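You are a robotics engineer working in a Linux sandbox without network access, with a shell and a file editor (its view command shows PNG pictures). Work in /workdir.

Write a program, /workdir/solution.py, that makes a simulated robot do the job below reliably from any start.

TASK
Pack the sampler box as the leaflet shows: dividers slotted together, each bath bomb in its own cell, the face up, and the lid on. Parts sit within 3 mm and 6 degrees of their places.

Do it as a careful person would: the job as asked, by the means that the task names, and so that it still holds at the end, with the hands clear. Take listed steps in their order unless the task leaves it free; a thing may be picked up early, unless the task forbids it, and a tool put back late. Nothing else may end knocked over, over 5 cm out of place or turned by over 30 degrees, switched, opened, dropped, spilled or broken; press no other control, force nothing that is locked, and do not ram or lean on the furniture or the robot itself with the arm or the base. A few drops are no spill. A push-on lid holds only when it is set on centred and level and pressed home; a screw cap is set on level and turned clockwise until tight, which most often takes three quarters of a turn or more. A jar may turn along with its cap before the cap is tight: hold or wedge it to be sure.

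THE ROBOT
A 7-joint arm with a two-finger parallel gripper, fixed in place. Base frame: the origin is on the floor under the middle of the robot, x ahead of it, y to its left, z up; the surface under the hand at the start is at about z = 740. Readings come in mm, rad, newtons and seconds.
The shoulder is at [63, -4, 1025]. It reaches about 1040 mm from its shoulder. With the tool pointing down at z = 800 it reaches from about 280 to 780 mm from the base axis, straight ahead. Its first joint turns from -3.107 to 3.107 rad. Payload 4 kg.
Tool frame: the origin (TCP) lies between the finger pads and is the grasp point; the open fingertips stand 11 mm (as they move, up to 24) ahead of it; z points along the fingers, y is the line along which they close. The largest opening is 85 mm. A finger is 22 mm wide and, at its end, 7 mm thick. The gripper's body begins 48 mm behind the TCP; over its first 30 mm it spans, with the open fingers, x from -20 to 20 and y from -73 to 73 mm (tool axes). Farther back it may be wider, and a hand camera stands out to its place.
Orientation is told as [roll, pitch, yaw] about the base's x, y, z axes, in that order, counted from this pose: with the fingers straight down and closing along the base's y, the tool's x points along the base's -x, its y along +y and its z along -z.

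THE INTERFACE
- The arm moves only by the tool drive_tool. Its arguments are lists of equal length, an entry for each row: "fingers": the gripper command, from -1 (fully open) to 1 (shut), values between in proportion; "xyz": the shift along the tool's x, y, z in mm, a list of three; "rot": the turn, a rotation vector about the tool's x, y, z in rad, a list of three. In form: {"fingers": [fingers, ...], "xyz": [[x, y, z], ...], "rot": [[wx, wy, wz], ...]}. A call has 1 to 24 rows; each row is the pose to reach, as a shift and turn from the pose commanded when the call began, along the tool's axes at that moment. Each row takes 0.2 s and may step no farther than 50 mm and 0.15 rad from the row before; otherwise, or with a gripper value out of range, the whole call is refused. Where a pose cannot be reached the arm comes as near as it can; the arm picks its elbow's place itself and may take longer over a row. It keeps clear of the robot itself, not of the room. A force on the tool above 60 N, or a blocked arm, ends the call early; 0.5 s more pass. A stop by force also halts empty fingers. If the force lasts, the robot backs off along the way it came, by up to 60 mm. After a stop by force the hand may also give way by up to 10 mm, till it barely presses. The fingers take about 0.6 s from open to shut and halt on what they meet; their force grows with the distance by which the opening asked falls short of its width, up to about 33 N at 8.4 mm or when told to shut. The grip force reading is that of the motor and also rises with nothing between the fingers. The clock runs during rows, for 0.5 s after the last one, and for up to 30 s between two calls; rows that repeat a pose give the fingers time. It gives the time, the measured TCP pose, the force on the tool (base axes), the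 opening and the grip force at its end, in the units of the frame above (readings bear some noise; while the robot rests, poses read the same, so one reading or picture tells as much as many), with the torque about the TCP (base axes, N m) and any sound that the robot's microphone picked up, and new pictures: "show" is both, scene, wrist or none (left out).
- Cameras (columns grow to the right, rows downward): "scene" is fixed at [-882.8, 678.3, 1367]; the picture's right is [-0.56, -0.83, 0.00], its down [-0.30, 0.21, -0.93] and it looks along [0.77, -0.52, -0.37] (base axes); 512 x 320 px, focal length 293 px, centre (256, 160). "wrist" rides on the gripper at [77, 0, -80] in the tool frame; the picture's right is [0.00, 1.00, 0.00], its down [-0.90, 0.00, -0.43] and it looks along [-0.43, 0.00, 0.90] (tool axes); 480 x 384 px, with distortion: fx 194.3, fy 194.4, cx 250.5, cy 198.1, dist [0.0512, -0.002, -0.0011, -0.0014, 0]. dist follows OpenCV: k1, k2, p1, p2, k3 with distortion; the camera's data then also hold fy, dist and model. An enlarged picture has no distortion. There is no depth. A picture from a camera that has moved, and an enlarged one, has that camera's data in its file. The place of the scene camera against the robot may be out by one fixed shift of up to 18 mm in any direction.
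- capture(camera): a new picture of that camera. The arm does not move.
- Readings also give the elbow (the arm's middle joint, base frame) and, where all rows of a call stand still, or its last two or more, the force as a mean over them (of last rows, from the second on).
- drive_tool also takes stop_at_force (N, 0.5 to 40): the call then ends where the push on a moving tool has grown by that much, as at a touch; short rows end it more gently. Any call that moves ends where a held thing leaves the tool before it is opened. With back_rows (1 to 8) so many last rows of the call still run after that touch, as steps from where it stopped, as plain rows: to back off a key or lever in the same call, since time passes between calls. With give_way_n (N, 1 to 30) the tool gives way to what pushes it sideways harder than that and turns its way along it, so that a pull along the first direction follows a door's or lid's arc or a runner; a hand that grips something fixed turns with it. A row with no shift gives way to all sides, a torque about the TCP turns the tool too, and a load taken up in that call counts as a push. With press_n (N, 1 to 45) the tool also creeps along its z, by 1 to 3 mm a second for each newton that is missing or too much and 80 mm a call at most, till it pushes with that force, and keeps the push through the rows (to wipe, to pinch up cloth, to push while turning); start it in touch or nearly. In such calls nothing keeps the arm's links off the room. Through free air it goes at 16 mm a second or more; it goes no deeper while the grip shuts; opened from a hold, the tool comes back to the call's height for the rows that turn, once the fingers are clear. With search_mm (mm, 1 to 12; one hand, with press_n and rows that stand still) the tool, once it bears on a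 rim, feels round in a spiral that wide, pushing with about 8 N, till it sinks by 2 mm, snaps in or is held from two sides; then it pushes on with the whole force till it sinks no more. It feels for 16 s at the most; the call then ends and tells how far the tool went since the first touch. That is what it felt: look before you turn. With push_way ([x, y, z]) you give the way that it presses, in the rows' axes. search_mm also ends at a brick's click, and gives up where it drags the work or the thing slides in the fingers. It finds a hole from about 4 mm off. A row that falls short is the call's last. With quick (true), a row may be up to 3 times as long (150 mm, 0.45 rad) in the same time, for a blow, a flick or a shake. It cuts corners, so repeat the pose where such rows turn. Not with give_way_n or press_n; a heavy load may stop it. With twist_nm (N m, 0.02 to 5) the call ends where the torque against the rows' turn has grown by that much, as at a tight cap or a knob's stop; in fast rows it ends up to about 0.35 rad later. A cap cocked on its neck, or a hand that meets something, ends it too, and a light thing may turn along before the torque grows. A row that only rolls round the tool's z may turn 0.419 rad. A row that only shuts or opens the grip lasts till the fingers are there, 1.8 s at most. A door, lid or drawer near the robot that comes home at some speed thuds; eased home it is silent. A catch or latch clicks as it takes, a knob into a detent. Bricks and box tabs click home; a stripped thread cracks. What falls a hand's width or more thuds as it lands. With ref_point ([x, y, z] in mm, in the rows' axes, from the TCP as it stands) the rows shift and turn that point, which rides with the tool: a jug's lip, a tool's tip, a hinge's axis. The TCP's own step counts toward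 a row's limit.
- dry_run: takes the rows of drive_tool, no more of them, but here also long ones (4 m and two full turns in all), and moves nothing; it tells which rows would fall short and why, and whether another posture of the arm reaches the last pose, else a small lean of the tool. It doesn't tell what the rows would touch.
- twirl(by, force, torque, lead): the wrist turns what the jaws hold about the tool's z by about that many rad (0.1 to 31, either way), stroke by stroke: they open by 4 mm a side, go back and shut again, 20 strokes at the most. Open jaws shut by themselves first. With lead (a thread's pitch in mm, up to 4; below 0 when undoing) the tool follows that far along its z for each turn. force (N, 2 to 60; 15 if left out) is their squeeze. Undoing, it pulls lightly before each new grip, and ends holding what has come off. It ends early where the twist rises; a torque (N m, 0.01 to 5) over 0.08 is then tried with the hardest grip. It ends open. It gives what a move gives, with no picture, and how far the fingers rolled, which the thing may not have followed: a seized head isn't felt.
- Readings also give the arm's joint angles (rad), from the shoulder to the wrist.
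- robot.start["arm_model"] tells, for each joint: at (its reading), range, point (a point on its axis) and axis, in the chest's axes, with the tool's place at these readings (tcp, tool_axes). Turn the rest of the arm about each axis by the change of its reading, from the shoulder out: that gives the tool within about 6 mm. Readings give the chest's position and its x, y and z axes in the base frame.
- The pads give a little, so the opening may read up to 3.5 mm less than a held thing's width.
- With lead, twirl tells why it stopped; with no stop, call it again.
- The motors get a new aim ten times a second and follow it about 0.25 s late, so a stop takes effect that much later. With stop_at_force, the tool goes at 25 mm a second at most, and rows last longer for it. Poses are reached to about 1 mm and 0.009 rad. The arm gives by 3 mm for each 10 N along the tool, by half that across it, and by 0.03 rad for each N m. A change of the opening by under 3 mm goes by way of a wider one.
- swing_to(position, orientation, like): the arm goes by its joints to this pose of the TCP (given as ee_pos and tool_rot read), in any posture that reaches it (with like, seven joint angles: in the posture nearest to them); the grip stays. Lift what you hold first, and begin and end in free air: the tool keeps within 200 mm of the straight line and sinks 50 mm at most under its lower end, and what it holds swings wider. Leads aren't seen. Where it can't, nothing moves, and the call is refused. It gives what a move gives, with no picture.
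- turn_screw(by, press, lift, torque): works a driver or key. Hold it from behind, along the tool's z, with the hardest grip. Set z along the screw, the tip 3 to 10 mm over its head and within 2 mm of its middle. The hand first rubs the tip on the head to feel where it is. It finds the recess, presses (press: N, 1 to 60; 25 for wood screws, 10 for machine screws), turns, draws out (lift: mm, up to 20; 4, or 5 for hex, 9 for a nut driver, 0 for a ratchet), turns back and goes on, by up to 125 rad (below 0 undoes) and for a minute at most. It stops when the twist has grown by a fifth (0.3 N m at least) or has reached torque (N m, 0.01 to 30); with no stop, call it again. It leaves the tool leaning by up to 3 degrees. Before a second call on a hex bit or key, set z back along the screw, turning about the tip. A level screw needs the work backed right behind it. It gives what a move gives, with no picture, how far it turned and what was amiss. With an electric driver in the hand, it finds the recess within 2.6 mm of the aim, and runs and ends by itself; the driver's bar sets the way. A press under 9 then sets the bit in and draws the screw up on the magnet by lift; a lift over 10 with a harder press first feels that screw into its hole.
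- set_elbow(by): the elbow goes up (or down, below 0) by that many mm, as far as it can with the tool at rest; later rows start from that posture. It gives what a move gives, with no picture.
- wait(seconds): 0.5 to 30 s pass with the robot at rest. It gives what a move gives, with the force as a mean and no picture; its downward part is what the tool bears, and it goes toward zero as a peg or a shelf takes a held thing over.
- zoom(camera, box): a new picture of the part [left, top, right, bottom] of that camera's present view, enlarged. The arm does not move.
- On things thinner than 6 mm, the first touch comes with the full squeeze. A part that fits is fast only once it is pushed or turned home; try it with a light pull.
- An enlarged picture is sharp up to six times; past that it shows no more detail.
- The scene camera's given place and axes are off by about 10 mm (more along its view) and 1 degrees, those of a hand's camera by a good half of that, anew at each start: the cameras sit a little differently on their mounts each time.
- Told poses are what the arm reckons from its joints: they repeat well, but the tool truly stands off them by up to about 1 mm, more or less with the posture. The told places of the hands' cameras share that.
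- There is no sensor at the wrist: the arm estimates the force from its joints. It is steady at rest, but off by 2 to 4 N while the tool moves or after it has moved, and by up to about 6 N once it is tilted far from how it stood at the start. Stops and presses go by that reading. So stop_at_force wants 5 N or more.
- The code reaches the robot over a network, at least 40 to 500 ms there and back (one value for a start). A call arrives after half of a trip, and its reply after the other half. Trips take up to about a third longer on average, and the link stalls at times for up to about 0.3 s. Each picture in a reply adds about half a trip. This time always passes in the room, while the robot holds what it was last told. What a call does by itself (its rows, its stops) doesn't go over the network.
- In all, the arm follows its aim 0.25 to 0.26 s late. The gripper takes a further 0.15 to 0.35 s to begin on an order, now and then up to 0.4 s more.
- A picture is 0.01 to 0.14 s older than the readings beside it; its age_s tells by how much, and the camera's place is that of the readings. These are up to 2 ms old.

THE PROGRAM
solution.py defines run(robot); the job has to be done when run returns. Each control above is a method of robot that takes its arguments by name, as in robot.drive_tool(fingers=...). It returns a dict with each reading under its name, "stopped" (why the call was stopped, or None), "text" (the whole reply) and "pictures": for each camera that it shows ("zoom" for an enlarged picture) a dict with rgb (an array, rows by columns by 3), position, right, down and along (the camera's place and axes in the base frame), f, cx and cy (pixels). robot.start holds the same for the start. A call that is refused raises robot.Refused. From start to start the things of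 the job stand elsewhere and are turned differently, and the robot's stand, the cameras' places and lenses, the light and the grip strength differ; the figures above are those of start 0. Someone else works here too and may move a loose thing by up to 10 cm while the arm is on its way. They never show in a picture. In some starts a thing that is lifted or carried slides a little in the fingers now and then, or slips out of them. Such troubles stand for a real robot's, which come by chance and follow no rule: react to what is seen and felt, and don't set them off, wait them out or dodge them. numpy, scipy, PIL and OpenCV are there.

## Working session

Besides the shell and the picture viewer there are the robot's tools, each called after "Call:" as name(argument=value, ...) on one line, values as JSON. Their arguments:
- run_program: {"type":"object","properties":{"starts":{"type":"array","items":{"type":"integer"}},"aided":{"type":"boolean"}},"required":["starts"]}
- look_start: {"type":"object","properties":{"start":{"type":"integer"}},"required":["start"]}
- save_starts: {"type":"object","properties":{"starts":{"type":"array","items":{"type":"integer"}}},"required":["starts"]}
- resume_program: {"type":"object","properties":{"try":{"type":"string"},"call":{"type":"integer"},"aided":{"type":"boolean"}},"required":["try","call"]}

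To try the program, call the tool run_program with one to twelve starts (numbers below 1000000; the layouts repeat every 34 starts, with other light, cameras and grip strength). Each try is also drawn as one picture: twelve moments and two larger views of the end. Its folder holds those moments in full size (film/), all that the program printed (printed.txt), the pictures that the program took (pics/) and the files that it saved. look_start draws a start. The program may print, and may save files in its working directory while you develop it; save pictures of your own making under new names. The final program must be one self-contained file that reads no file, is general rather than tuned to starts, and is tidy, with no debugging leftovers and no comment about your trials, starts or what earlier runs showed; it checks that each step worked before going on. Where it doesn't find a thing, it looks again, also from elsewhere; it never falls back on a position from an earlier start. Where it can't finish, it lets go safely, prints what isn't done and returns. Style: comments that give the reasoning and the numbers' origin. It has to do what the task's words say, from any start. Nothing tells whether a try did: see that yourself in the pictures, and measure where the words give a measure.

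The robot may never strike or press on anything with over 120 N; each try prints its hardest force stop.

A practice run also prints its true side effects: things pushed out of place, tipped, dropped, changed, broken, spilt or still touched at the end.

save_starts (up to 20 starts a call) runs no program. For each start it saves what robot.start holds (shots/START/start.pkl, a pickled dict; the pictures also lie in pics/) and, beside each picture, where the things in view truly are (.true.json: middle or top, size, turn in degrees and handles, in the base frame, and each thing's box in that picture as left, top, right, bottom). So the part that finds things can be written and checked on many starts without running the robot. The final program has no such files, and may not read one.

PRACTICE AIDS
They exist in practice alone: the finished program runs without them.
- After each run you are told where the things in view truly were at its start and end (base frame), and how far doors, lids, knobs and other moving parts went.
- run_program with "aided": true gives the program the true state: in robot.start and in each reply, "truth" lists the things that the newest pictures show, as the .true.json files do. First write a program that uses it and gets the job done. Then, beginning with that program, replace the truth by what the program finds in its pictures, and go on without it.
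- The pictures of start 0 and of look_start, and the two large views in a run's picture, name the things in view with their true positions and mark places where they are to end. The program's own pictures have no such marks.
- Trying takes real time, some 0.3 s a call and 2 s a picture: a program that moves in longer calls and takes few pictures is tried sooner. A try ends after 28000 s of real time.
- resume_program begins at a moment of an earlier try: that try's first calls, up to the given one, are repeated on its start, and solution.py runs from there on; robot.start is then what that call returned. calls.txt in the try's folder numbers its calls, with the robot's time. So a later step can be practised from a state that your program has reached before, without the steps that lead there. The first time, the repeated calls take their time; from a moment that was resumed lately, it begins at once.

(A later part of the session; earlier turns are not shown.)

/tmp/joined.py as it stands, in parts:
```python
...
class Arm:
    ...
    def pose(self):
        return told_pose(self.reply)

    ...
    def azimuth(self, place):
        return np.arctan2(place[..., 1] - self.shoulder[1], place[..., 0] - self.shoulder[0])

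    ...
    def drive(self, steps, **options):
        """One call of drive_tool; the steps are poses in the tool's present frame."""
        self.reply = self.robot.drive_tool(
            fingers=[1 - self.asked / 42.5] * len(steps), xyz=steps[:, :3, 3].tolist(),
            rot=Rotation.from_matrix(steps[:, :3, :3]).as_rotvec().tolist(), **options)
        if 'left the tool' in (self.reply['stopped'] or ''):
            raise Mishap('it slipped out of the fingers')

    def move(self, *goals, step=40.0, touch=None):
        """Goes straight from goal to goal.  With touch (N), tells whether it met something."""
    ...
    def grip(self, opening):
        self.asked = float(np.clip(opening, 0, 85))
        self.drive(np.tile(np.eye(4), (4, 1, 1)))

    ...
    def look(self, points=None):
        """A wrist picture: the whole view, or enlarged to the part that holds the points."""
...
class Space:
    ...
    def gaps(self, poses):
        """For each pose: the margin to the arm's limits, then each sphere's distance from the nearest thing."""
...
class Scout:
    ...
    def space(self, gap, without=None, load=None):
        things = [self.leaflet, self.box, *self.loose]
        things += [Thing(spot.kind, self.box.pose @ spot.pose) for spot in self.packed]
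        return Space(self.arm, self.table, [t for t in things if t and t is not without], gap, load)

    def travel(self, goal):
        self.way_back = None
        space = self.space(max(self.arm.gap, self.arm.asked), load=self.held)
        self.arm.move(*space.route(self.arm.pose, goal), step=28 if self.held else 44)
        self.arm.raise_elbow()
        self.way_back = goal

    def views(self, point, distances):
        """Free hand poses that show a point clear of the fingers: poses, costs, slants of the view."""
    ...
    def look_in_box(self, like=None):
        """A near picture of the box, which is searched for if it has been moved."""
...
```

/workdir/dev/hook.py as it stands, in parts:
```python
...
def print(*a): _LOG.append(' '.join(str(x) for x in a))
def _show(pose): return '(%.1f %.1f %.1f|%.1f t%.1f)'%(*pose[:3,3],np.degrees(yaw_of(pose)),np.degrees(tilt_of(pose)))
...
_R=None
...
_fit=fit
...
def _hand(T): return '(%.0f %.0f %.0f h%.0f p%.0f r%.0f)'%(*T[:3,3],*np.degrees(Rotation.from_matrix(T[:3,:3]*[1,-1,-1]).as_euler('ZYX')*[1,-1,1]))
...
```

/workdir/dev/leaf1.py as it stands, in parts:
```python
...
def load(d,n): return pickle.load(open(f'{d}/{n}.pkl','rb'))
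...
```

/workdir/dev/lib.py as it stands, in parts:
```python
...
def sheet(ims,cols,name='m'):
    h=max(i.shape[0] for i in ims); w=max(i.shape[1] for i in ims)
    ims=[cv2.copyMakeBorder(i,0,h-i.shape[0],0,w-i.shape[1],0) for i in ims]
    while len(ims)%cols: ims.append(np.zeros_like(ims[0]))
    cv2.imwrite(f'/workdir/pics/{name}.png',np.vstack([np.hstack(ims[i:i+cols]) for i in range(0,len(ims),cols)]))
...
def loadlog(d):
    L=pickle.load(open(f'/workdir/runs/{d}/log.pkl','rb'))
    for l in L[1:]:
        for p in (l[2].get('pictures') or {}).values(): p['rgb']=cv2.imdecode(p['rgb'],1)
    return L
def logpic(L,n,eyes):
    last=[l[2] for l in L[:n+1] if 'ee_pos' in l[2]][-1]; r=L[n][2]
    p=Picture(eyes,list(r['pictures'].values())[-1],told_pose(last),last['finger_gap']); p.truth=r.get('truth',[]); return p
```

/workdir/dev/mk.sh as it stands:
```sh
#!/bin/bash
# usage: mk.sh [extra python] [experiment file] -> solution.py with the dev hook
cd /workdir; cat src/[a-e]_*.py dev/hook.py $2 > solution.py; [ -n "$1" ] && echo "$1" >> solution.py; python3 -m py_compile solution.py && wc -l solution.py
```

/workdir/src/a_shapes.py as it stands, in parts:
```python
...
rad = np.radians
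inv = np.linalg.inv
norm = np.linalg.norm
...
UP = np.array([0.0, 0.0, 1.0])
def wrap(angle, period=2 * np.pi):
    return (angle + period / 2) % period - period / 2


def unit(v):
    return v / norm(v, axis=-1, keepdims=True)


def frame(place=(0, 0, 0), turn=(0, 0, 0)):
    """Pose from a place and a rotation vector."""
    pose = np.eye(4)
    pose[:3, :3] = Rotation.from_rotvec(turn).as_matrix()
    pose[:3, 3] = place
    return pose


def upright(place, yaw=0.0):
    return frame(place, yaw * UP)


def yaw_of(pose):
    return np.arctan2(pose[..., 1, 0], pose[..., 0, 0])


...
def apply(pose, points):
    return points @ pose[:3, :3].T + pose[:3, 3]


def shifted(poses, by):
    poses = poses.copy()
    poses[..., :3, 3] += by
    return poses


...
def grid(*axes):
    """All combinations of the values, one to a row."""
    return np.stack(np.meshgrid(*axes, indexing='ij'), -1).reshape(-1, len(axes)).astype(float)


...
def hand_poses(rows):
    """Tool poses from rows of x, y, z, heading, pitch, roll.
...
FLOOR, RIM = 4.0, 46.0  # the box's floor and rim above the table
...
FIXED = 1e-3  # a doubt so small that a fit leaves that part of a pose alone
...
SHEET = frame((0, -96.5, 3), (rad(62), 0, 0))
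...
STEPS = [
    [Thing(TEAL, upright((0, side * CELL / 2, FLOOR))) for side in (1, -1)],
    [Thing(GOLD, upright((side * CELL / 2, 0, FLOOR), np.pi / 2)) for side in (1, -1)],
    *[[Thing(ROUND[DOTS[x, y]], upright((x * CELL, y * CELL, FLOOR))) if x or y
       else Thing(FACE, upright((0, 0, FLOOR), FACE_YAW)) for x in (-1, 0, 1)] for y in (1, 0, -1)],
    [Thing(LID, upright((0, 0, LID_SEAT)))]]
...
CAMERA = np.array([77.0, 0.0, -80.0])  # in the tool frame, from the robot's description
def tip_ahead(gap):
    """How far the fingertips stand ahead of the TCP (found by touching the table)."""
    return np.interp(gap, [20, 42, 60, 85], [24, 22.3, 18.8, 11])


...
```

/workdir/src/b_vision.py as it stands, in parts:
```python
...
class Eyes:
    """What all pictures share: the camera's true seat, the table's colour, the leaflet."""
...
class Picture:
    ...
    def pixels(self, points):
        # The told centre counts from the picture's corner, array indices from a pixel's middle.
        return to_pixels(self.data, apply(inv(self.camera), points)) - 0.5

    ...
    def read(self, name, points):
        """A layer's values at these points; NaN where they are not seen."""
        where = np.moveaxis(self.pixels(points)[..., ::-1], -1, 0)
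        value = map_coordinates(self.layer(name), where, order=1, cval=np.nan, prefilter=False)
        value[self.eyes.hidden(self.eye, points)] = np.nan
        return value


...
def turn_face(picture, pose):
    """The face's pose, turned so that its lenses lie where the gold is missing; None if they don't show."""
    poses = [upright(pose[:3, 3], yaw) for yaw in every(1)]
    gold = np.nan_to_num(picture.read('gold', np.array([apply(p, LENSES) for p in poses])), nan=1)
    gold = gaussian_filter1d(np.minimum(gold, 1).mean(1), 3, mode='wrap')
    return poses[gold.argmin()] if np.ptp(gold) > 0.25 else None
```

```bash
cd /workdir && python3 -c "
import pickle;print(list(pickle.load(open('runs/021_start8/states.pkl','rb'))))"; cat > dev/x5.py <<'E'

def _meas(p,spot,tag):
    pic=p.look_in_box()
    q,sq=_fit([pic],spot.kind,p.box.pose@spot.pose,(5,5,1,FIXED,FIXED,FIXED),(8,6,4,2.5,1.5))
    q=turn_face(pic,q); off=inv(p.box.pose@spot.pose)@q
    T=[t for t in _R.truth if 'face' in t['name']]; t=T[0]
    print(tag,'[%d]'%_R.n,'box',_show(p.box.pose),'face',off[:3,3].round(1),'yaw %.1f'%np.degrees(wrap(yaw_of(off),np.pi)),t['centre'],t.get('yaw'),t.get('tilt'))
    return q
def _drag(p,spot,q,to,turn,gap,deep,hd):
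    arm=p.arm; e=apply(p.box.pose@spot.pose,np.r_[to,0.])-q[:3,3]; e[2]=0
    h=yaw_of(p.box.pose)+rad(hd); az=arm.azimuth(q[:3,3]); h=az+wrap(h-az,np.pi)
    z=p.table+FLOOR+np.interp(gap/2,[2,8,14,18,21],[21,20.3,18,14.5,10])+tip_ahead(gap)
    T=hand_poses([*q[:2,3],z,h,0,0])[0]
    arm.asked=gap; arm.move(shifted(T,25*UP)); p.way_back=arm.pose
    arm.move(shifted(T,4*UP),shifted(T,-5*UP),step=2,touch=6)
    at=arm.pose; print('   touch dz %.1f'%(at[2,3]-z),(at[:2,3]-T[:2,3]).round(1),arm.reply['force'],arm.gap,'want',((p.box.pose@spot.pose)[:3,:3].T@e).round(1),turn)
    a=shifted(at,-deep*UP)
    arm.drive(inv(at)@np.array([a,a]+[shifted(a,e*k/4)@frame((0,0,0),-rad(turn)*k/4*UP) for k in (1,2,3,4,4,4)]))
    print('   after',((p.box.pose@spot.pose)[:3,:3].T@(arm.pose-at)[:3,3]).round(1),arm.reply['force'],arm.gap)
    arm.drive(inv(arm.pose)@np.array([shifted(arm.pose,k*UP) for k in (4,10,25,25)]))
def EXPERIMENT(p):
    spot=STEPS[3][1]
    q=_meas(p,spot,'start')
    for a in (((0,0),6,18,1.5,0),((3,0),0,18,1.5,0),((0,0),0,18,1.5,90),((0,0),20,24,1.5,45),((0,0),-20,28,1.5,45),((-3,3),10,22,2.5,20),((0,0),-10,22,2.5,0)):
        _drag(p,spot,q,*a); q=_meas(p,spot,str(a))
E
dev/mk.sh "RESUME=('021_start8',221)" dev/x5.py
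```

```text
[30, 39, 50, 57, 68, 75, 86, 93, 104, 111, 120, 127, 136, 143, 154, 161, 169, 180, 185, 196, 205, 212, 221, 230, 237, 248, 255, 264, 271, 280, 287, 296, 303, 312, 319, 325, 331, 337, 343, 349, 355]
1581 solution.py
```

Call:
resume_program(try="021_start8", call=221, aided=true)

```text
start 8: the program ran to its end; ended at 512 s after 45 calls; force stops 0; side effects: none; picture: runs/025_start8/film.png
truly, at the start (base frame, mm): sampler box middle [532.0, 376.0, 763.0], turned -37.0 degrees; card divider middle [593.0, 63.0, 758.0], turned -47.0 degrees; card divider middle [617.0, 85.0, 758.0], turned -47.0 degrees; card divider middle [641.0, 108.0, 758.0], turned -47.0 degrees; card divider middle [665.0, 131.0, 758.0], turned -47.0 degrees; mini bath bomb middle [368.0, 278.0, 758.0], turned -125.0 degrees; mini bath bomb middle [236.0, 583.0, 762.0], turned 36.0 degrees; mini bath bomb middle [147.0, 681.0, 758.0], turned 79.0 degrees; mini bath bomb middle [319.0, 500.0, 762.0], turned -144.0 degrees; mini face bath bomb middle [351.0, 642.0, 755.0], turned -131.0 degrees; mini bath bomb middle [383.0, 762.0, 758.0], turned 118.0 degrees; mini bath bomb middle [282.0, 668.0, 762.0], turned -153.0 degrees; mini bath bomb middle [414.0, 565.0, 762.0], turned -125.0 degrees; mini bath bomb middle [481.0, 535.0, 758.0], turned -115.0 degrees; sampler lid middle [754.0, 215.0, 765.0], turned -47.0 degrees; bath bomb pan middle [296.0, 558.0, 745.0], turned -45.0 degrees
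truly, at the end (base frame, mm): sampler box middle [537.0, 379.0, 763.0], turned -38.0 degrees; card divider middle [519.0, 357.0, 758.0], turned -38.0 degrees; card divider middle [553.0, 402.0, 758.0], turned -38.0 degrees; card divider middle [514.0, 397.0, 758.0], turned 53.0 degrees; card divider middle [558.0, 362.0, 758.0], turned 53.0 degrees; mini bath bomb middle [547.0, 298.0, 762.0], turned -163.0 degrees; mini bath bomb middle [502.0, 333.0, 762.0], turned 12.0 degrees; mini bath bomb middle [455.0, 368.0, 762.0], turned -137.0 degrees; mini bath bomb middle [582.0, 344.0, 762.0], turned 116.0 degrees; mini face bath bomb middle [537.0, 380.0, 755.0], turned -105.0 degrees; mini bath bomb middle [383.0, 762.0, 758.0], turned 118.0 degrees; mini bath bomb middle [282.0, 668.0, 762.0], turned -153.0 degrees; mini bath bomb middle [414.0, 565.0, 762.0], turned -125.0 degrees; mini bath bomb middle [481.0, 535.0, 758.0], turned -115.0 degrees; sampler lid middle [755.0, 217.0, 765.0], turned -46.0 degrees; bath bomb pan middle [296.0, 558.0, 745.0], turned -45.0 degrees
start [223] box (535.1 379.0 739.8|142.4 t0.0) face [-1.3 -0.9 -1.4] yaw -7.4 [537.0, 380.0, 755.0] -103.0 0
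   touch dz -0.6 [0.4 0.3] [0.2, -0.2, 2.1] 18.0 want [1.3 0.9 0. ] 6
   after [ 0.9 -0.1 -0.1] [0.7, -0.7, 3.3] 18.0
((0, 0), 6, 18, 1.5, 0) [229] box (535.4 379.5 739.8|142.4 t0.0) face [-1.  -0.8 -0.8] yaw -7.4 [537.0, 380.0, 755.0] -103.0 0
   touch dz -0.3 [0.3 0.9] [-0.3, 0.0, 3.1] 18.0 want [4.  0.8 0. ] 0
   after [ 2.6  0.8 -0.3] [2.2, 0.7, 3.5] 18.0
((3, 0), 0, 18, 1.5, 0) [236] box (535.4 379.6 739.8|142.4 t0.0) face [ 0.6 -0.7 -1.4] yaw -6.4 [535.0, 379.0, 755.0] -103.0 0
   touch dz -0.4 [-0.2  0.2] [0.2, 0.1, 2.5] 18.0 want [-0.6  0.7  0. ] 0
   after [-0.5  0.2 -0.3] [-0.7, 0.1, 4.3] 18.0
((0, 0), 0, 18, 1.5, 90) [242] box (535.1 379.0 739.8|142.5 t0.0) face [-0.2 -0.5 -2. ] yaw -6.5 [536.0, 379.0, 755.0] -103.0 0
   touch dz -0.6 [ 0.5 -0.2] [-0.8, -0.7, 2.3] 23.9 want [0.2 0.5 0. ] 20
   after [-0.3  0.1 -0.3] [0.3, 0.3, 3.6] 24.5
((0, 0), 20, 24, 1.5, 45) [248] box (535.4 379.2 739.8|142.4 t0.0) face [-1.1 -0.5 -1.8] yaw 0.6 [536.0, 379.0, 755.0] -96.0 0
   touch dz -0.6 [ 0.4 -0. ] [-0.5, -1.0, 1.8] 27.9 want [1.1 0.5 0. ] -20
   after [ 1.1 -0.5 -0.2] [-2.1, -0.7, 3.9] 27.9
  box moved [-0.3 -1.3] -0.2
((0, 0), -20, 28, 1.5, 45) [254] box (536.4 380.0 739.8|142.2 t0.0) face [ 1.8 -1.8 -0.9] yaw -11.2 [535.0, 380.0, 755.0] -107.0 0
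   touch dz 0.2 [0.3 0.7] [0.6, -0.3, 3.2] 22.0 want [-4.8  4.8  0. ] 10
   after [-4.2  3.7 -1.1] [-2.4, -0.3, 4.2] 22.3
((-3, 3), 10, 22, 2.5, 20) [260] box (536.5 379.9 739.8|142.2 t0.0) face [-1.9  0.2 -1.5] yaw -8.2 [539.0, 380.0, 755.0] -105.0 0
   touch dz -0.4 [-0.2 -0.3] [0.3, -0.6, 3.1] 22.3 want [ 1.9 -0.2  0. ] -10
   after [ 0.6 -0.1 -0.4] [2.3, -0.7, 2.7] 22.3
((0, 0), -10, 22, 2.5, 0) [266] box (536.5 379.9 739.8|142.2 t0.0) face [-0.9 -0.5 -1.3] yaw -8.2 [537.0, 380.0, 755.0] -105.0 0
calls 266 pictures 230 clock 511.4 cpu 2
```

```bash
cd /workdir && ls -t pics | head -60 | tr '\n' ' '; ls runs | tr '\n' ' '; ls runs/001*/ runs/002*/ | head -40
```

```text
m.png m2.png m1.png 002_start1 004_start0 005_start0 006_start17 006_start19 006_start5 006_start9 007_start5 008_start5 009_start5 010_start5 011_start5 012_start5 013_start5 014_start5 015_start5 016_start5 017_start5 018_start5 019_start1 019_start2 020_start5 021_start0 021_start1 021_start2 021_start3 021_start4 021_start6 021_start7 021_start8 022_start1 023_start1 024_start1 025_start8 runs/002_start1/:
picsls: cannot access 'runs/001*/': No such file or directory
```

```bash
cd /workdir && python3 -c "
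import pickle;print(list(pickle.load(open('runs/020_start5/states.pkl','rb')))[:3])"; cat > dev/x6.py <<'E'

def EXPERIMENT(p):
    S=p.leaflet.pose@SHEET
    mid=apply(S,np.array([0,110.,0])); n=S[:3,2]
    h=np.arctan2(-n[1],-n[0])
    T=hand_poses([0,0,0,h,rad(70),0])[0]
    eye=mid+230*unit(n+[0,0,.35]); T=shifted(T,eye-T[:3,:3]@CAMERA)
    print(_hand(T),p.space(85).gaps(T[None]).min())
    p.travel(T); p.arm.look()
    out=[]
    for cx,cy in ((-110,45),(0,45),(110,45),(-150,130),(-50,130),(50,130),(150,130),(50,215),(150,215)):
        pic=p.arm.look(apply(S,grid([cx-55,cx+55],[cy-50,cy+50],[0])))
        g=np.stack(np.meshgrid(np.linspace(cx-55,cx+55,440),np.linspace(cy+50,cy-50,400),[0.],indexing='xy'),-1)[:,:,0]
        px=pic.pixels(apply(S,g)).astype(np.float32)
        out.append(cv2.remap(pic.data['rgb'],px[...,0],px[...,1],cv2.INTER_CUBIC)[:,:,::-1])
    cv2.imwrite('leaf.png',np.vstack([np.hstack(out[i:i+3]) for i in (0,3,6)]))
E
n=$(python3 -c "
import pickle;print(list(pickle.load(open('runs/020_start5/states.pkl','rb')))[0])"); dev/mk.sh "RESUME=('020_start5',$n)" dev/x6.py
```

```text
[31, 40, 51]
1572 solution.py
```

Call:
resume_program(try="020_start5", call=31, aided=true)

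```text
start 5: the program ran to its end; ended at 81 s after 13 calls; force stops 0; side effects: none; picture: runs/026_start5/film.png
truly, at the start (base frame, mm): sampler box middle [438.0, 228.0, 763.0], turned 46.0 degrees; card divider middle [614.0, -31.0, 758.0], turned -40.0 degrees; card divider middle [635.0, -6.0, 758.0], turned -40.0 degrees; card divider middle [656.0, 19.0, 758.0], turned -40.0 degrees; card divider middle [677.0, 45.0, 758.0], turned -40.0 degrees; mini bath bomb middle [470.0, 404.0, 758.0], turned 98.0 degrees; mini bath bomb middle [486.0, 631.0, 758.0], turned -14.0 degrees; mini bath bomb middle [541.0, 440.0, 758.0], turned 144.0 degrees; mini bath bomb middle [301.0, 272.0, 758.0], turned 143.0 degrees; mini face bath bomb middle [179.0, 365.0, 751.0], turned -13.0 degrees; mini bath bomb middle [165.0, 641.0, 758.0], turned 24.0 degrees; mini bath bomb middle [80.0, 590.0, 758.0], turned -113.0 degrees; mini bath bomb middle [591.0, 395.0, 758.0], turned 52.0 degrees; mini bath bomb middle [243.0, 409.0, 762.0], turned 144.0 degrees; sampler lid middle [755.0, 140.0, 765.0], turned -40.0 degrees; divider pan middle [707.0, 82.0, 747.0], turned -40.0 degrees
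truly, at the end (base frame, mm): sampler box middle [438.0, 228.0, 763.0], turned 46.0 degrees; card divider middle [614.0, -31.0, 758.0], turned -40.0 degrees; card divider middle [635.0, -6.0, 758.0], turned -40.0 degrees; card divider middle [656.0, 19.0, 758.0], turned -40.0 degrees; mini bath bomb middle [470.0, 404.0, 758.0], turned 98.0 degrees; mini bath bomb middle [486.0, 631.0, 758.0], turned -14.0 degrees; mini bath bomb middle [541.0, 440.0, 758.0], turned 144.0 degrees; mini bath bomb middle [301.0, 272.0, 758.0], turned 143.0 degrees; mini face bath bomb middle [179.0, 365.0, 751.0], turned -13.0 degrees; mini bath bomb middle [165.0, 641.0, 758.0], turned 24.0 degrees; mini bath bomb middle [80.0, 590.0, 758.0], turned -113.0 degrees; mini bath bomb middle [591.0, 395.0, 758.0], turned 52.0 degrees; mini bath bomb middle [243.0, 409.0, 762.0], turned 144.0 degrees; sampler lid middle [755.0, 140.0, 765.0], turned -40.0 degrees; sampler leaflet middle [741.0, 477.0, 873.0], turned -48.0 degrees; divider pan middle [707.0, 82.0, 747.0], turned -40.0 degrees
(620 372 896 h42 p70 r0) -74.3182337235357
calls 44 pictures 42 clock 77.6 cpu 0
```

View /workdir/runs/026_start5/leaf.png

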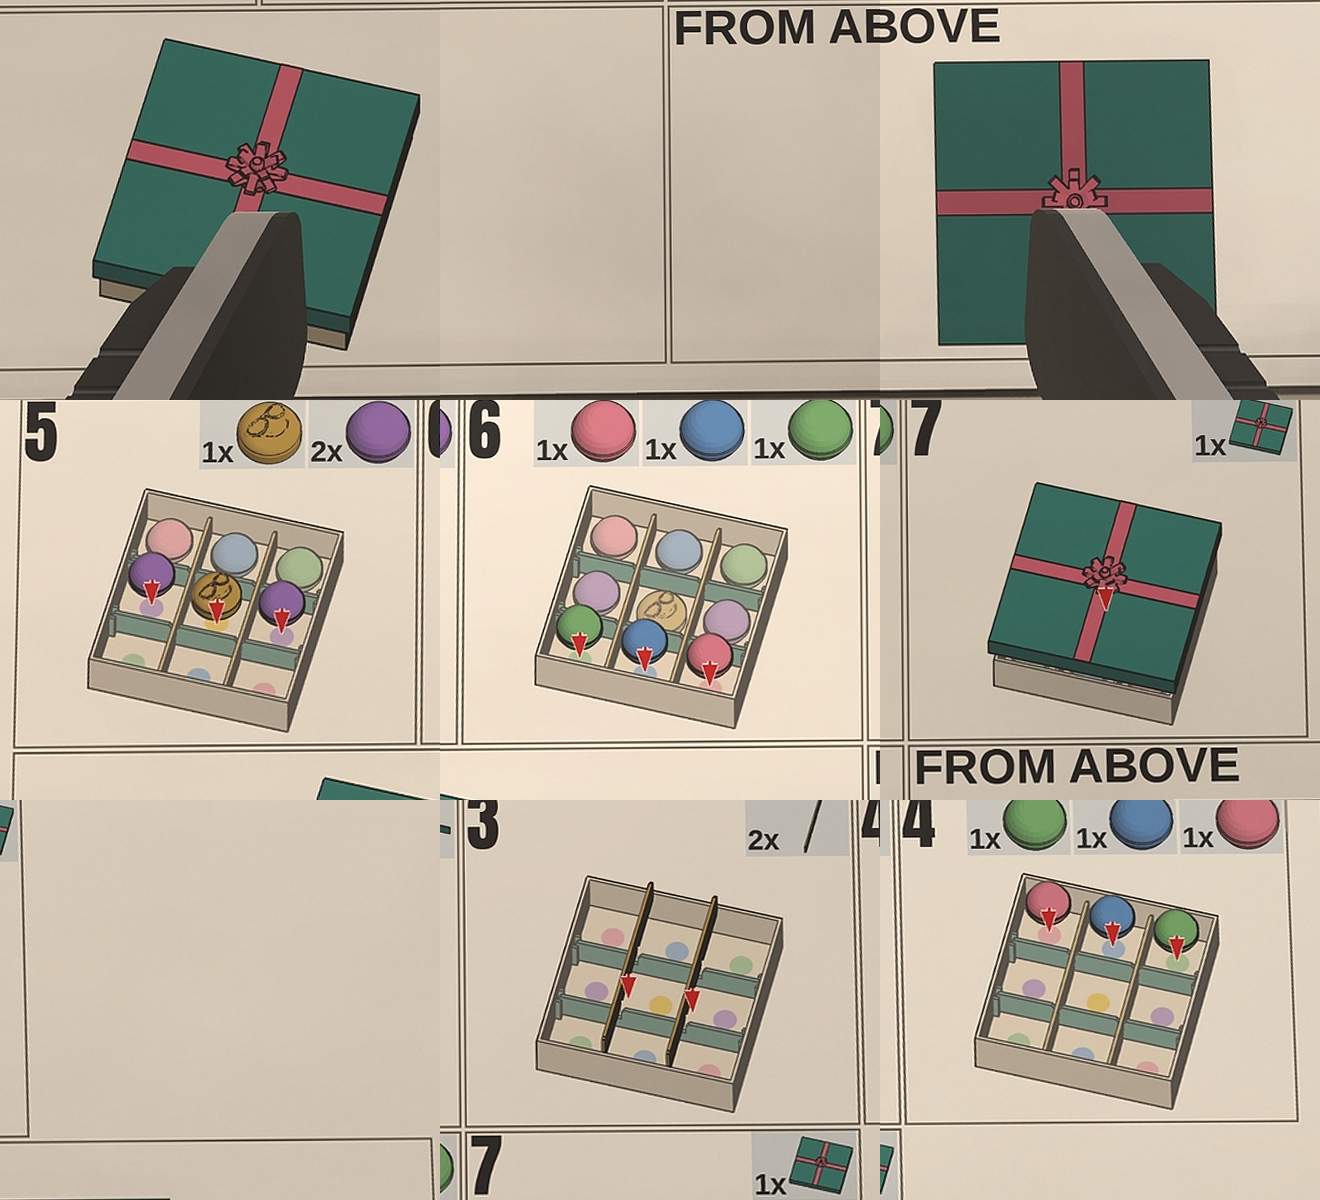

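```bash
cd /workdir && cat > /tmp/a.py <<'E'
exec(open('/workdir/dev/lib.py').read())
im=cv2.imread('runs/026_start5/leaf.png')
a=cv2.resize(im[550:650,165:265],None,fx=4,fy=4,interpolation=cv2.INTER_CUBIC)
b=cv2.resize(im[560:660,612:712],None,fx=4,fy=4,interpolation=cv2.INTER_CUBIC)
L=loadlog('020_start5'); e=Eyes()
e.mount[:3,3]=[-1.9,-5.3,-8.2]
n=[i for i in range(len(L)) if L[i][2].get('pictures') and i<=293][-1]
p=logpic(L,n,e); box=upright((438.3,230.1,739.6),rad(46.6))
out=[a,b]
for s in (100,):
    g=np.stack(np.meshgrid(np.linspace(-s,s,400),np.linspace(s,-s,400),[22.],indexing='xy'),-1)[:,:,0]
    px=p.pixels(apply(box,g)).astype(np.float32); out.append(cv2.remap(p.data['rgb'],px[...,0],px[...,1],cv2.INTER_CUBIC)[:,:,::-1])
sheet(out,3)
E
python3 /tmp/a.py
```

```text
(no output)
```

View /workdir/pics/m.png

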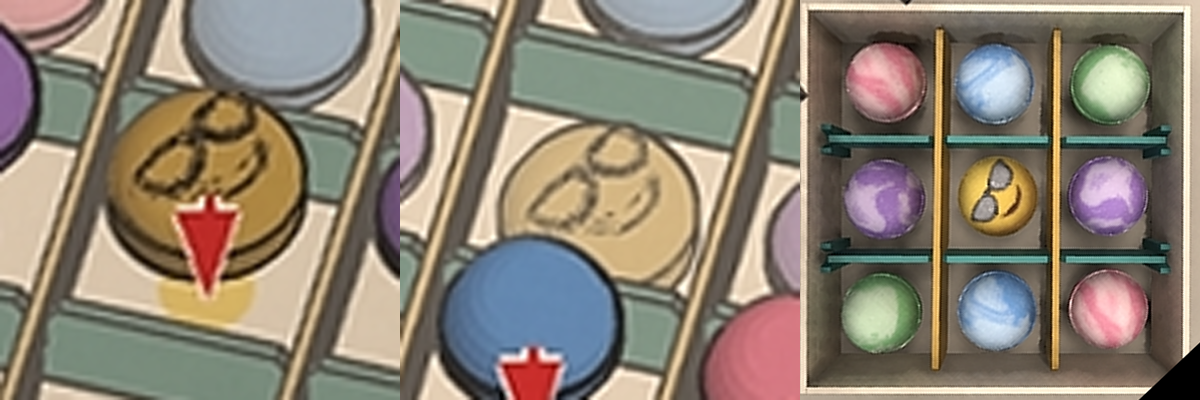

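```bash
cd /workdir && for f in runs/020_start5/printed.txt runs/021_start{2,3,6,7,8}/log.txt; do grep -h "fit face\|picked face\|off face" -A0 $f | grep -v "^--" | sed 's/ bath bomb//; s/  */ /g' | cut -c1-150; grep -A3 "measure_held fit face" $f | grep "let go"; echo; done
```

```text
 [177] examine fit face (178.2 365.3 738.4|0.0 t0.0) moved [ 0.3 -2.6 -3.2] share 1.00 err [-0.8 0.3 -2.1] yaw -13.0 tilt 0
 [179] pick fit face (178.1 365.2 739.7|106.0 t0.0) moved [-0.1 0.2 1.4] share 0.98 err [-0.9 0.2 -0.8] yaw -13.0 tilt 0
 [182] picked face (179 366 782 h46 p0 r0) gap 41.3 q3 -0.03
 [184] measure_held fit face (435.6 230.8 803.1|104.7 t0.2) moved [-0.1 0.6 0.9] share 0.82 err [-0.4 -0.2 0.6] yaw -14.0 tilt 0
 [190] fault fit face (436.5 232.0 742.1|104.8 t0.0) moved [ 0.6 -0.7 -1.5] share 1.00 err [-0.5 1. -2.4] yaw -10.0 tilt 0
 off face [0 0] [ 0.6 -0.7 -1.5] yaw 4.2 err [-1. 0.2 -0.9] yaw -10.0 tilt 0
  [186] let go (1 0 55 h-0 p0 r-0) part (0.3 0.2 27.9|59.9 t0.1) gap 41.3

 [169] examine fit face (263.8 526.5 741.3|-0.0 t0.0) moved [-1.3 -0.6 -0.8] share 0.94 err [-0.2 1.5 -3.2] yaw -104.0 tilt 0
 [172] pick fit face (264.0 526.3 744.0|14.0 t0.0) moved [ 0.2 -0.2 2.7] share 0.93 err [ 0. 1.3 -0.5] yaw -104.0 tilt 0
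 [175] picked face (264 526 786 h134 p0 r0) gap 41.2 q3 -0.35
 [178] measure_held fit face (587.0 301.4 806.4|-160.6 t0.1) moved [ 0.4 -1.2 1.2] share 0.89 err [-1.1 0.4 0.9] yaw 82.0 tilt 0
 [185] fault fit face (588.4 300.3 742.8|-160.5 t0.0) moved [-0.5 0.8 -1.2] share 1.00 err [-0.6 0.3 -1.7] yaw 84.0 tilt 0
 off face [0 0] [-0.5 0.8 -1.2] yaw 4.5 err [-1.3 0.9 -0.5] yaw 84.0 tilt 0
  [180] let go (-2 0 56 h-180 p0 r0) part (-0.5 0.0 30.7|60.1 t0.2) gap 41.2

 [226] examine fit face (254.6 624.8 741.3|0.0 t0.0) moved [-1.4 1.6 -0.8] share 1.00 err [-0.4 0.8 -3.2] yaw 57.0 tilt 0
 [228] pick fit face (254.5 624.2 743.9|175.0 t0.0) moved [0.1 0.6 2.6] share 0.98 err [-0.5 0.2 -0.6] yaw 57.0 tilt 0
 [231] picked face (254 625 786 h55 p0 r0) gap 41.9 q3 0.33
 [233] measure_held fit face (481.2 383.1 804.2|173.1 t0.3) moved [ 0.2 0.3 -0.6] share 0.71 err [ 0.1 0.1 -0.3] yaw 55.0 tilt 0
 [239] fault fit face (481.1 384.5 742.4|172.7 t0.0) moved [-0.2 -0.9 -1.6] share 1.00 err [ 0.1 1.5 -2.1] yaw 56.0 tilt 0
 off face [0 0] [-0.2 -0.9 -1.6] yaw 2.3 err [-0.2 0.6 -0.4] yaw 56.0 tilt 0
  [235] let go (0 0 55 h-60 p-0 r-0) part (0.2 0.4 28.0|59.8 t0.5) gap 41.9

 [189] examine fit face (580.7 404.6 739.5|-0.0 t0.0) moved [-2.3 0.6 -2.6] share 1.00 err [ 0.7 0.6 -1. ] yaw 139.0 tilt 0
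 [191] pick fit face (580.6 404.5 740.4|-103.0 t0.0) moved [ 0.2 -0. 0.9] share 0.95 err [ 0.6 0.5 -0.1] yaw 139.0 tilt 0
 [194] picked face (580 404 783 h92 p-0 r0) gap 42.0 q3 -0.37
 [196] measure_held fit face (563.8 213.2 802.0|-169.2 t0.0) moved [ 1.6 0.1 -1.8] share 0.80 err [-1.2 0.2 -1.5] yaw 73.0 tilt 0
 [202] fault fit face (567.3 213.9 742.3|-169.2 t0.0) moved [-1.6 -0.6 -1.8] share 1.00 err [ 1.3 0.9 -2.2] yaw 73.0 tilt 0
 off face [0 0] [-1.6 -0.6 -1.8] yaw 2.2 err [-0.2 0. -0.4] yaw 73.0 tilt 0
  [198] let go (-0 -1 55 h-105 p-0 r0) part (0.3 0.0 25.3|60.0 t0.0) gap 42.0

 [166] examine fit face (344.4 358.4 741.6|0.0 t0.0) moved [ 1.2 2.6 -0.8] share 1.00 err [-0.6 0.4 -2.9] yaw 71.0 tilt 0
 [168] pick fit face (344.1 358.5 744.1|-172.0 t0.0) moved [ 0.4 -0.1 2.5] share 0.98 err [-0.9 0.5 -0.4] yaw 71.0 tilt 0
 [171] picked face (344 358 786 h8 p-0 r0) gap 41.6 q3 0.01
 [173] measure_held fit face (605.7 349.3 805.0|-113.3 t0.3) moved [ 0.3 -0. 0.8] share 0.75 err [-0.3 -0.7 0.5] yaw 129.0 tilt 1
 [179] fault fit face (605.9 352.2 743.0|67.0 t0.0) moved [ 1.7 0.6 -1.4] share 1.00 err [-0.1 0.2 -1.5] yaw 127.0 tilt 0
 off face [0 0] [ 1.7 0.6 -1.4] yaw -1.0 err [-0.3 -1.6 -0.1] yaw 127.0 tilt 0
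  [175] let go (0 0 55 h60 p-0 r1) part (-0.2 0.4 28.3|-119.8 t0.4) gap 41.6

 [207] examine fit face (350.6 642.3 740.6|0.0 t0.0) moved [ 1.7 -1.7 -1.3] share 1.00 err [-0.4 0.3 -3.9] yaw -131.0 tilt 0
 [209] pick fit face (350.2 642.1 743.2|-12.0 t0.0) moved [-0.3 -0.3 2.6] share 1.00 err [-0.8 0.1 -1.3] yaw -131.0 tilt 0
 [212] picked face (350 642 785 h33 p0 r0) gap 41.5 q3 -0.12
 [214] measure_held fit face (534.0 378.3 804.5|21.9 t0.3) moved [-1. -0.6 0.3] share 0.74 err [-1. -0.7 -1. ] yaw -98.0 tilt 1
 [221] fault fit face (536.4 380.4 742.5|-157.6 t0.0) moved [-1.4 -0.8 -1.4] share 1.00 err [-0.6 0.4 -2. ] yaw -103.0 tilt 0
 off face [0 0] [-1.4 -0.8 -1.4] yaw -6.4 err [-1.6 -0.9 -0.7] yaw -103.0 tilt 0
  [216] let go (-0 -2 55 h-75 p0 r0) part (0.1 -0.1 28.8|-120.0 t0.3) gap 41.5
```

```bash
cd /workdir && python3 - <<'E'
s=open('dev/x5.py').read()
s=s.replace("def _drag(p,spot,q,to,turn,gap,deep,hd):","def _drag(p,spot,q,to,turn,gap,deep,hd,shut=None):")
s=s.replace("    a=shifted(at,-deep*UP)\n","    a=shifted(at,-deep*UP)\n    if shut: arm.grip(shut)\n")
s=s.replace("for k in (1,2,3,4,4,4)]))","for k in (1,2,3,4,4,4)]))")
s=s[:s.index("    for a in (((")]+"""    for a in (((0,0),10,28,4,45),((0,0),-10,28,4,45),((0,0),10,30,0,45,25),((0,0),-10,30,0,45,25),((0,0),10,30,2,45,22),((0,0),-10,30,2,45,22),((0,0),10,22,5,0),((0,0),-10,22,5,0)):
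        _drag(p,spot,q,*a); q=_meas(p,spot,str(a))
"""
open('dev/x5.py','w').write(s)
E
dev/mk.sh "RESUME=('021_start8',221)" dev/x5.py
```

```text
1582 solution.py
```

Call:
resume_program(try="021_start8", call=221, aided=true)

```text
start 8: the program ran to its end; ended at 525 s after 54 calls; force stops 0; side effects: none; picture: runs/027_start8/film.png
truly, at the start (base frame, mm): sampler box middle [532.0, 376.0, 763.0], turned -37.0 degrees; card divider middle [593.0, 63.0, 758.0], turned -47.0 degrees; card divider middle [617.0, 85.0, 758.0], turned -47.0 degrees; card divider middle [641.0, 108.0, 758.0], turned -47.0 degrees; card divider middle [665.0, 131.0, 758.0], turned -47.0 degrees; mini bath bomb middle [368.0, 278.0, 758.0], turned -125.0 degrees; mini bath bomb middle [236.0, 583.0, 762.0], turned 36.0 degrees; mini bath bomb middle [147.0, 681.0, 758.0], turned 79.0 degrees; mini bath bomb middle [319.0, 500.0, 762.0], turned -144.0 degrees; mini face bath bomb middle [351.0, 642.0, 755.0], turned -131.0 degrees; mini bath bomb middle [383.0, 762.0, 758.0], turned 118.0 degrees; mini bath bomb middle [282.0, 668.0, 762.0], turned -153.0 degrees; mini bath bomb middle [414.0, 565.0, 762.0], turned -125.0 degrees; mini bath bomb middle [481.0, 535.0, 758.0], turned -115.0 degrees; sampler lid middle [754.0, 215.0, 765.0], turned -47.0 degrees; bath bomb pan middle [296.0, 558.0, 745.0], turned -45.0 degrees
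truly, at the end (base frame, mm): sampler box middle [536.0, 379.0, 763.0], turned -38.0 degrees; card divider middle [519.0, 357.0, 758.0], turned -38.0 degrees; card divider middle [553.0, 402.0, 758.0], turned -38.0 degrees; card divider middle [513.0, 397.0, 758.0], turned 53.0 degrees; card divider middle [558.0, 362.0, 758.0], turned 53.0 degrees; mini bath bomb middle [547.0, 297.0, 762.0], turned -162.0 degrees; mini bath bomb middle [501.0, 333.0, 762.0], turned 12.0 degrees; mini bath bomb middle [454.0, 368.0, 762.0], turned -137.0 degrees; mini bath bomb middle [581.0, 344.0, 762.0], turned 116.0 degrees; mini face bath bomb middle [537.0, 379.0, 755.0], turned -97.0 degrees; mini bath bomb middle [383.0, 762.0, 758.0], turned 118.0 degrees; mini bath bomb middle [282.0, 668.0, 762.0], turned -153.0 degrees; mini bath bomb middle [414.0, 565.0, 762.0], turned -125.0 degrees; mini bath bomb middle [481.0, 535.0, 758.0], turned -115.0 degrees; sampler lid middle [755.0, 217.0, 765.0], turned -46.0 degrees; bath bomb pan middle [296.0, 558.0, 745.0], turned -45.0 degrees
start [223] box (535.0 379.2 739.8|142.4 t0.0) face [-1.4 -0.9 -1.4] yaw -7.4 [537.0, 380.0, 755.0] -103.0 0
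   touch dz -0.9 [ 0.5 -0.4] [-0.2, 0.8, 2.1] 27.9 want [1.4 0.9 0. ] 10
   after [ 0.2  0.  -0.5] [-0.5, -1.1, 6.3] 28.8
((0, 0), 10, 28, 4, 45) [229] box (535.2 379.1 739.8|142.4 t0.0) face [-1.2 -0.9 -1.3] yaw -5.4 [537.0, 380.0, 755.0] -101.0 0
   touch dz -0.7 [-0.3  0.3] [-0.8, -1.2, 2.6] 27.9 want [1.2 0.9 0. ] -10
   after [ 0.3  0.3 -0.8] [-1.2, 0.5, 4.5] 28.8
((0, 0), -10, 28, 4, 45) [235] box (535.4 379.4 739.8|142.4 t0.0) face [-0.1 -0.6 -0.9] yaw -7.4 [536.0, 379.0, 755.0] -103.0 0
   touch dz -0.0 [0.4 0.5] [-0.4, -1.3, 3.0] 30.4 want [0.1 0.6 0. ] 10
   after [-0.6  0.2  0.7] [-0.8, 0.4, 3.3] 25.7
((0, 0), 10, 30, 0, 45, 25) [242] box (535.2 379.3 739.8|142.4 t0.0) face [-1.1 -0.8 -1.7] yaw 1.6 [536.0, 380.0, 755.0] -95.0 0
   touch dz -1.4 [ 0.6 -0. ] [-1.0, -0.8, 5.2] 30.7 want [1.1 0.8 0. ] -10
   after [ 0.1 -0.7  1.8] [-0.1, -0.3, 8.1] 26.0
((0, 0), -10, 30, 0, 45, 25) [249] box (535.4 379.4 739.8|142.4 t0.0) face [ 0.1 -1.6 -1.4] yaw -4.4 [535.0, 380.0, 755.0] -100.0 0
   touch dz -0.1 [0.6 0.6] [0.1, -0.9, 1.7] 30.4 want [-0.1  1.6  0. ] 10
   after [-1.3  0.2  1.7] [-1.4, 0.1, 6.5] 23.2
((0, 0), 10, 30, 2, 45, 22) [256] box (535.4 379.3 739.8|142.4 t0.0) face [-1.1 -1.8 -1.6] yaw 2.6 [536.0, 381.0, 755.0] -93.0 0
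   touch dz -1.1 [-0.1  0.1] [0.7, -0.1, 1.5] 30.4 want [1.1 1.8 0. ] -10
   after [-0.5  0.2  2.6] [0.1, 1.7, 5.0] 23.2
((0, 0), -10, 30, 2, 45, 22) [263] box (535.4 379.4 739.8|142.4 t0.0) face [-0.6 -1.7 -1.3] yaw -1.4 [536.0, 380.0, 755.0] -97.0 0
   touch dz -0.4 [0.1 0.3] [0.3, -1.5, 2.1] 22.9 want [0.6 1.7 0. ] 10
   after [-0.4  0.2 -0.4] [-0.7, 0.3, 7.0] 22.9
((0, 0), 10, 22, 5, 0) [269] box (535.7 379.5 739.8|142.4 t0.0) face [-2.1  0.5 -1.2] yaw 0.6 [538.0, 379.0, 755.0] -95.0 0
   touch dz -0.7 [-0.2 -0.2] [-0.3, -0.7, 2.5] 22.3 want [ 2.1 -0.5  0. ] -10
   after [-0.3  0.9 -0.3] [1.6, -0.5, 8.1] 23.2
((0, 0), -10, 22, 5, 0) [275] box (535.9 379.6 739.8|142.4 t0.0) face [-0.6 -0.4 -1.1] yaw -1.4 [537.0, 379.0, 755.0] -97.0 0
calls 275 pictures 231 clock 525.0 cpu 3
```

```bash
cd /workdir && sed -n '/\[114\] picked/,/lies 4.4/p' runs/021_start0/log.txt | cut -c1-160; grep "examine fit .* bath" runs/021_start{2,6}/log.txt | awk '{print $2}' | tr '\n' ' '
```

```text
  [114] picked pink bath bomb (108 499 799 h90 p-0 r5) gap 33.6 q3 -0.26
      [115] stopped in row 7: the held thing left the tool; the commande  [190.6, 452.8, 847.0] [3.9, -0.3, -0.4] 27.2
pink bath bomb: it slipped out of the fingers
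    [119] examine fit pink bath bomb (239.7 423.6 734.9|-0.0 t0.0) moved [ 0.2  2.9 -7.3] share 1.00 err [-0.3  0.6 -7.1] yaw -89.0 tilt 122
    [121] pick fit pink bath bomb (239.7 423.5 735.2|0.0 t0.0) moved [-0.  -0.1  0.3] share 0.35 err [-0.3  0.5 -6.8] yaw -89.0 tilt 122
pink bath bomb: it is no longer where it was seen
    [124] examine fit pink bath bomb (239.8 423.6 735.5|-0.0 t0.0) moved [ 0.1  3.  -6.8] share 1.00 err [-0.2  0.6 -6.5] yaw -89.0 tilt 122
    [126] pick fit pink bath bomb (239.4 423.4 737.7|0.0 t0.0) moved [-0.4 -0.1  2.2] share 0.24 err [-0.6  0.4 -4.3] yaw -89.0 tilt 122
pink bath bomb: it is no longer where it was seen
    [138] find_leaflet fit leaflet (689.1 466.9 740.2|-43.0 t0.0) moved [-1.3 -1.4 -0. ] share 0.29 
    [140] measure_box fit box (493.3 250.6 739.9|-2.4 t0.0) moved [-0.5 -0.3 -0.3] share 1.00 err [-1.7 -0.4 -0.1] yaw -2.0 tilt 0
    [142] examine fit pink bath bomb (239.8 423.4 734.9|-0.0 t0.0) moved [ 1.8  4.4 -7.4] share 1.00 err [-0.2  0.4 -7.1] yaw -89.0 tilt 122
    [144] pick fit pink bath bomb (239.8 423.3 734.9|0.0 t0.0) moved [ 0.  -0.1  0.1] share 0.39 err [-0.2  0.3 -7.1] yaw -89.0 tilt 122
pink bath bomb: it is no longer where it was seen
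    [147] examine fit pink bath bomb (239.5 423.4 735.2|-0.0 t0.0) moved [-0.3  3.  -7.1] share 1.00 err [-0.5  0.4 -6.8] yaw -89.0 tilt 122
    [149] pick fit pink bath bomb (239.5 423.4 735.4|-0.0 t0.0) moved [-0.  -0.1  0.2] share 0.39 err [-0.5  0.4 -6.6] yaw -89.0 tilt 122
pink bath bomb: it is no longer where it was seen
    [152] examine fit pink bath bomb (239.6 423.5 735.3|-0.0 t0.0) moved [ 0.1  3.1 -7. ] share 1.00 err [-0.4  0.5 -6.7] yaw -89.0 tilt 122
    [154] pick fit pink bath bomb (239.5 423.4 736.6|0.0 t0.0) moved [-0.1 -0.1  1.3] share 0.41 err [-0.5  0.4 -5.4] yaw -89.0 tilt 122
  [157] picked pink bath bomb (241 422 795 h60 p0 r5) gap 37.7 q3 0.04
    [159] measure_held fit pink bath bomb (435.3 306.5 806.7|-17.3 t0.4) moved [-2.6 -3.5  0.1] share 0.51 err [-4.6 -2.5 -5.3] yaw -106.0 tilt 121
    [159] measure_box fit box (492.9 250.9 740.3|-2.4 t0.0) moved [-0.3  0.2  0. ] share 0.82 err [-2.1 -0.1  0.3] yaw -2.0 tilt 0
  [161] let go (-51 59 59 h60 p0 r5) part (-56.1 56.6 15.2|-0.3 t0.2) gap 37.7
    [166] measure_box fit box (491.7 252.0 740.0|-2.1 t0.0) moved [-1.2  1.1 -0.3] share 1.00 err [-1.3  0.  -0. ] yaw -2.0 tilt 0
  box moved [-1.2  1.1] 0.2
    [166] fault fit pink bath bomb (439.7 314.3 744.3|-2.1 t0.0) moved [2.4 3.7 0. ] share 0.67 err [-2.3  1.3  2.3] yaw -101.0 tilt 122
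  off pink bath bomb [-1  1] [2.4 3.7 0. ]  err [-4.8 -2.3  2.3] yaw -101.0 tilt 122
pink bath bomb: it lies 4.4 mm off its place
[104] [120] [136] [153] [169] [187] [204] [221] [237] [247] [137] [153] [169] [189] [204] [220] [236] [252] [269] 
```

```bash
cd /workdir && cat > /tmp/a.py <<'E'
exec(open('/workdir/dev/lib.py').read())
ims=[]
for d,ns in (('021_start0',(119,121,124,159,166,109)),('021_start2',(104,120,136,153,169,187))):
    L=pickle.load(open(f'runs/{d}/log.pkl','rb'))
    for n in ns:
        while not L[n][2].get('pictures'): n-=1
        i=cv2.imdecode(list(L[n][2]['pictures'].values())[-1]['rgb'],1)[:,:,::-1].copy(); cv2.putText(i,str(n),(3,14),0,.5,(0,0,255),1); ims.append(cv2.resize(i,None,fx=.7,fy=.7,interpolation=cv2.INTER_AREA))
sheet(ims,4)
E
python3 /tmp/a.py
```

```text
(no output)
```

View /workdir/pics/m.png

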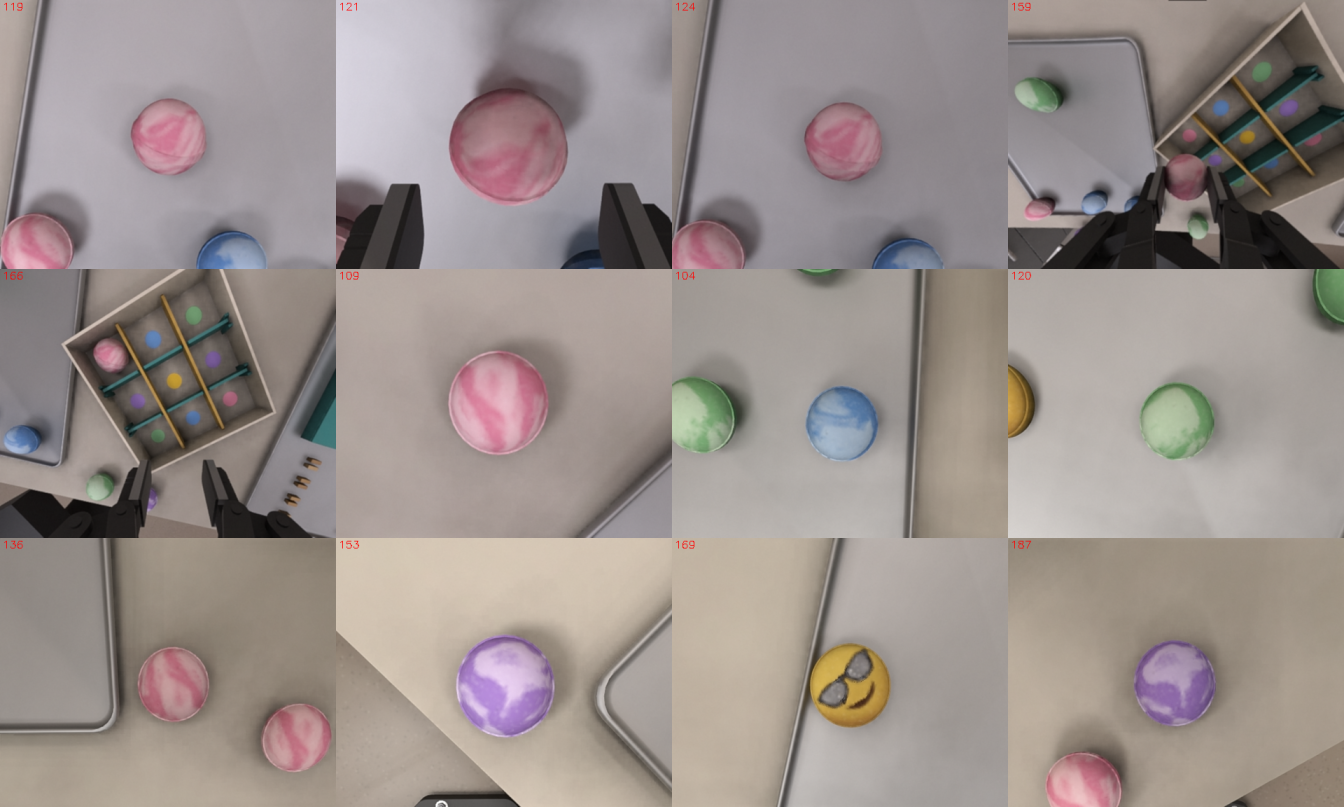

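```bash
cd /workdir && python3 -c "
import pickle;print(list(pickle.load(open('runs/021_start0/states.pkl','rb'))))"; cat > dev/x6.py <<'E'

def EXPERIMENT(p):
    out=[]; p.arm.asked=85
    for pt in ((240,423.5,761),(148,409,761)):
        pt=np.array(pt,float)
        poses,cost,slant=p.views(pt,[150])
        eyes=poses[:,:3,3]+poses[:,:3,:3]@CAMERA; d=unit(eyes-pt); az=p.arm.azimuth(pt)
        for a,s in ((0,0),(180,50),(90,45),(-90,45),(0,35)):
            w=np.array([np.cos(az+rad(a))*np.sin(rad(s)),np.sin(az+rad(a))*np.sin(rad(s)),np.cos(rad(s))])
            i=np.argmin(np.arccos(np.clip(d@w,-1,1))+.1*cost); p.travel(poses[i])
            pic=p.arm.look(pt+grid([-20,20],[-20,20],[-15,15])); out.append(pic)
            print(_R.n,d[i].round(2),_hand(poses[i]))
        print([t for t in _R.truth if norm(np.array(t['centre'])-pt)<10])
    pickle.dump([(q.data,q.hand,q.gap,p.eyes.mount,p.eyes.neutral) for q in out],open('views.pkl','wb'))
    cv2.imwrite('v.png',cv2.resize(np.vstack([np.hstack([q.data['rgb'][:,48:-48,::-1] for q in out[i:i+5]]) for i in (0,5)]),None,fx=.8,fy=.8,interpolation=cv2.INTER_AREA))
E
dev/mk.sh "RESUME=('021_start0',117)" dev/x6.py
```

```text
[30, 39, 50, 57, 68, 75, 87, 95, 107, 114, 117, 122, 140, 145, 150, 157, 180, 183]
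1571 solution.py
```

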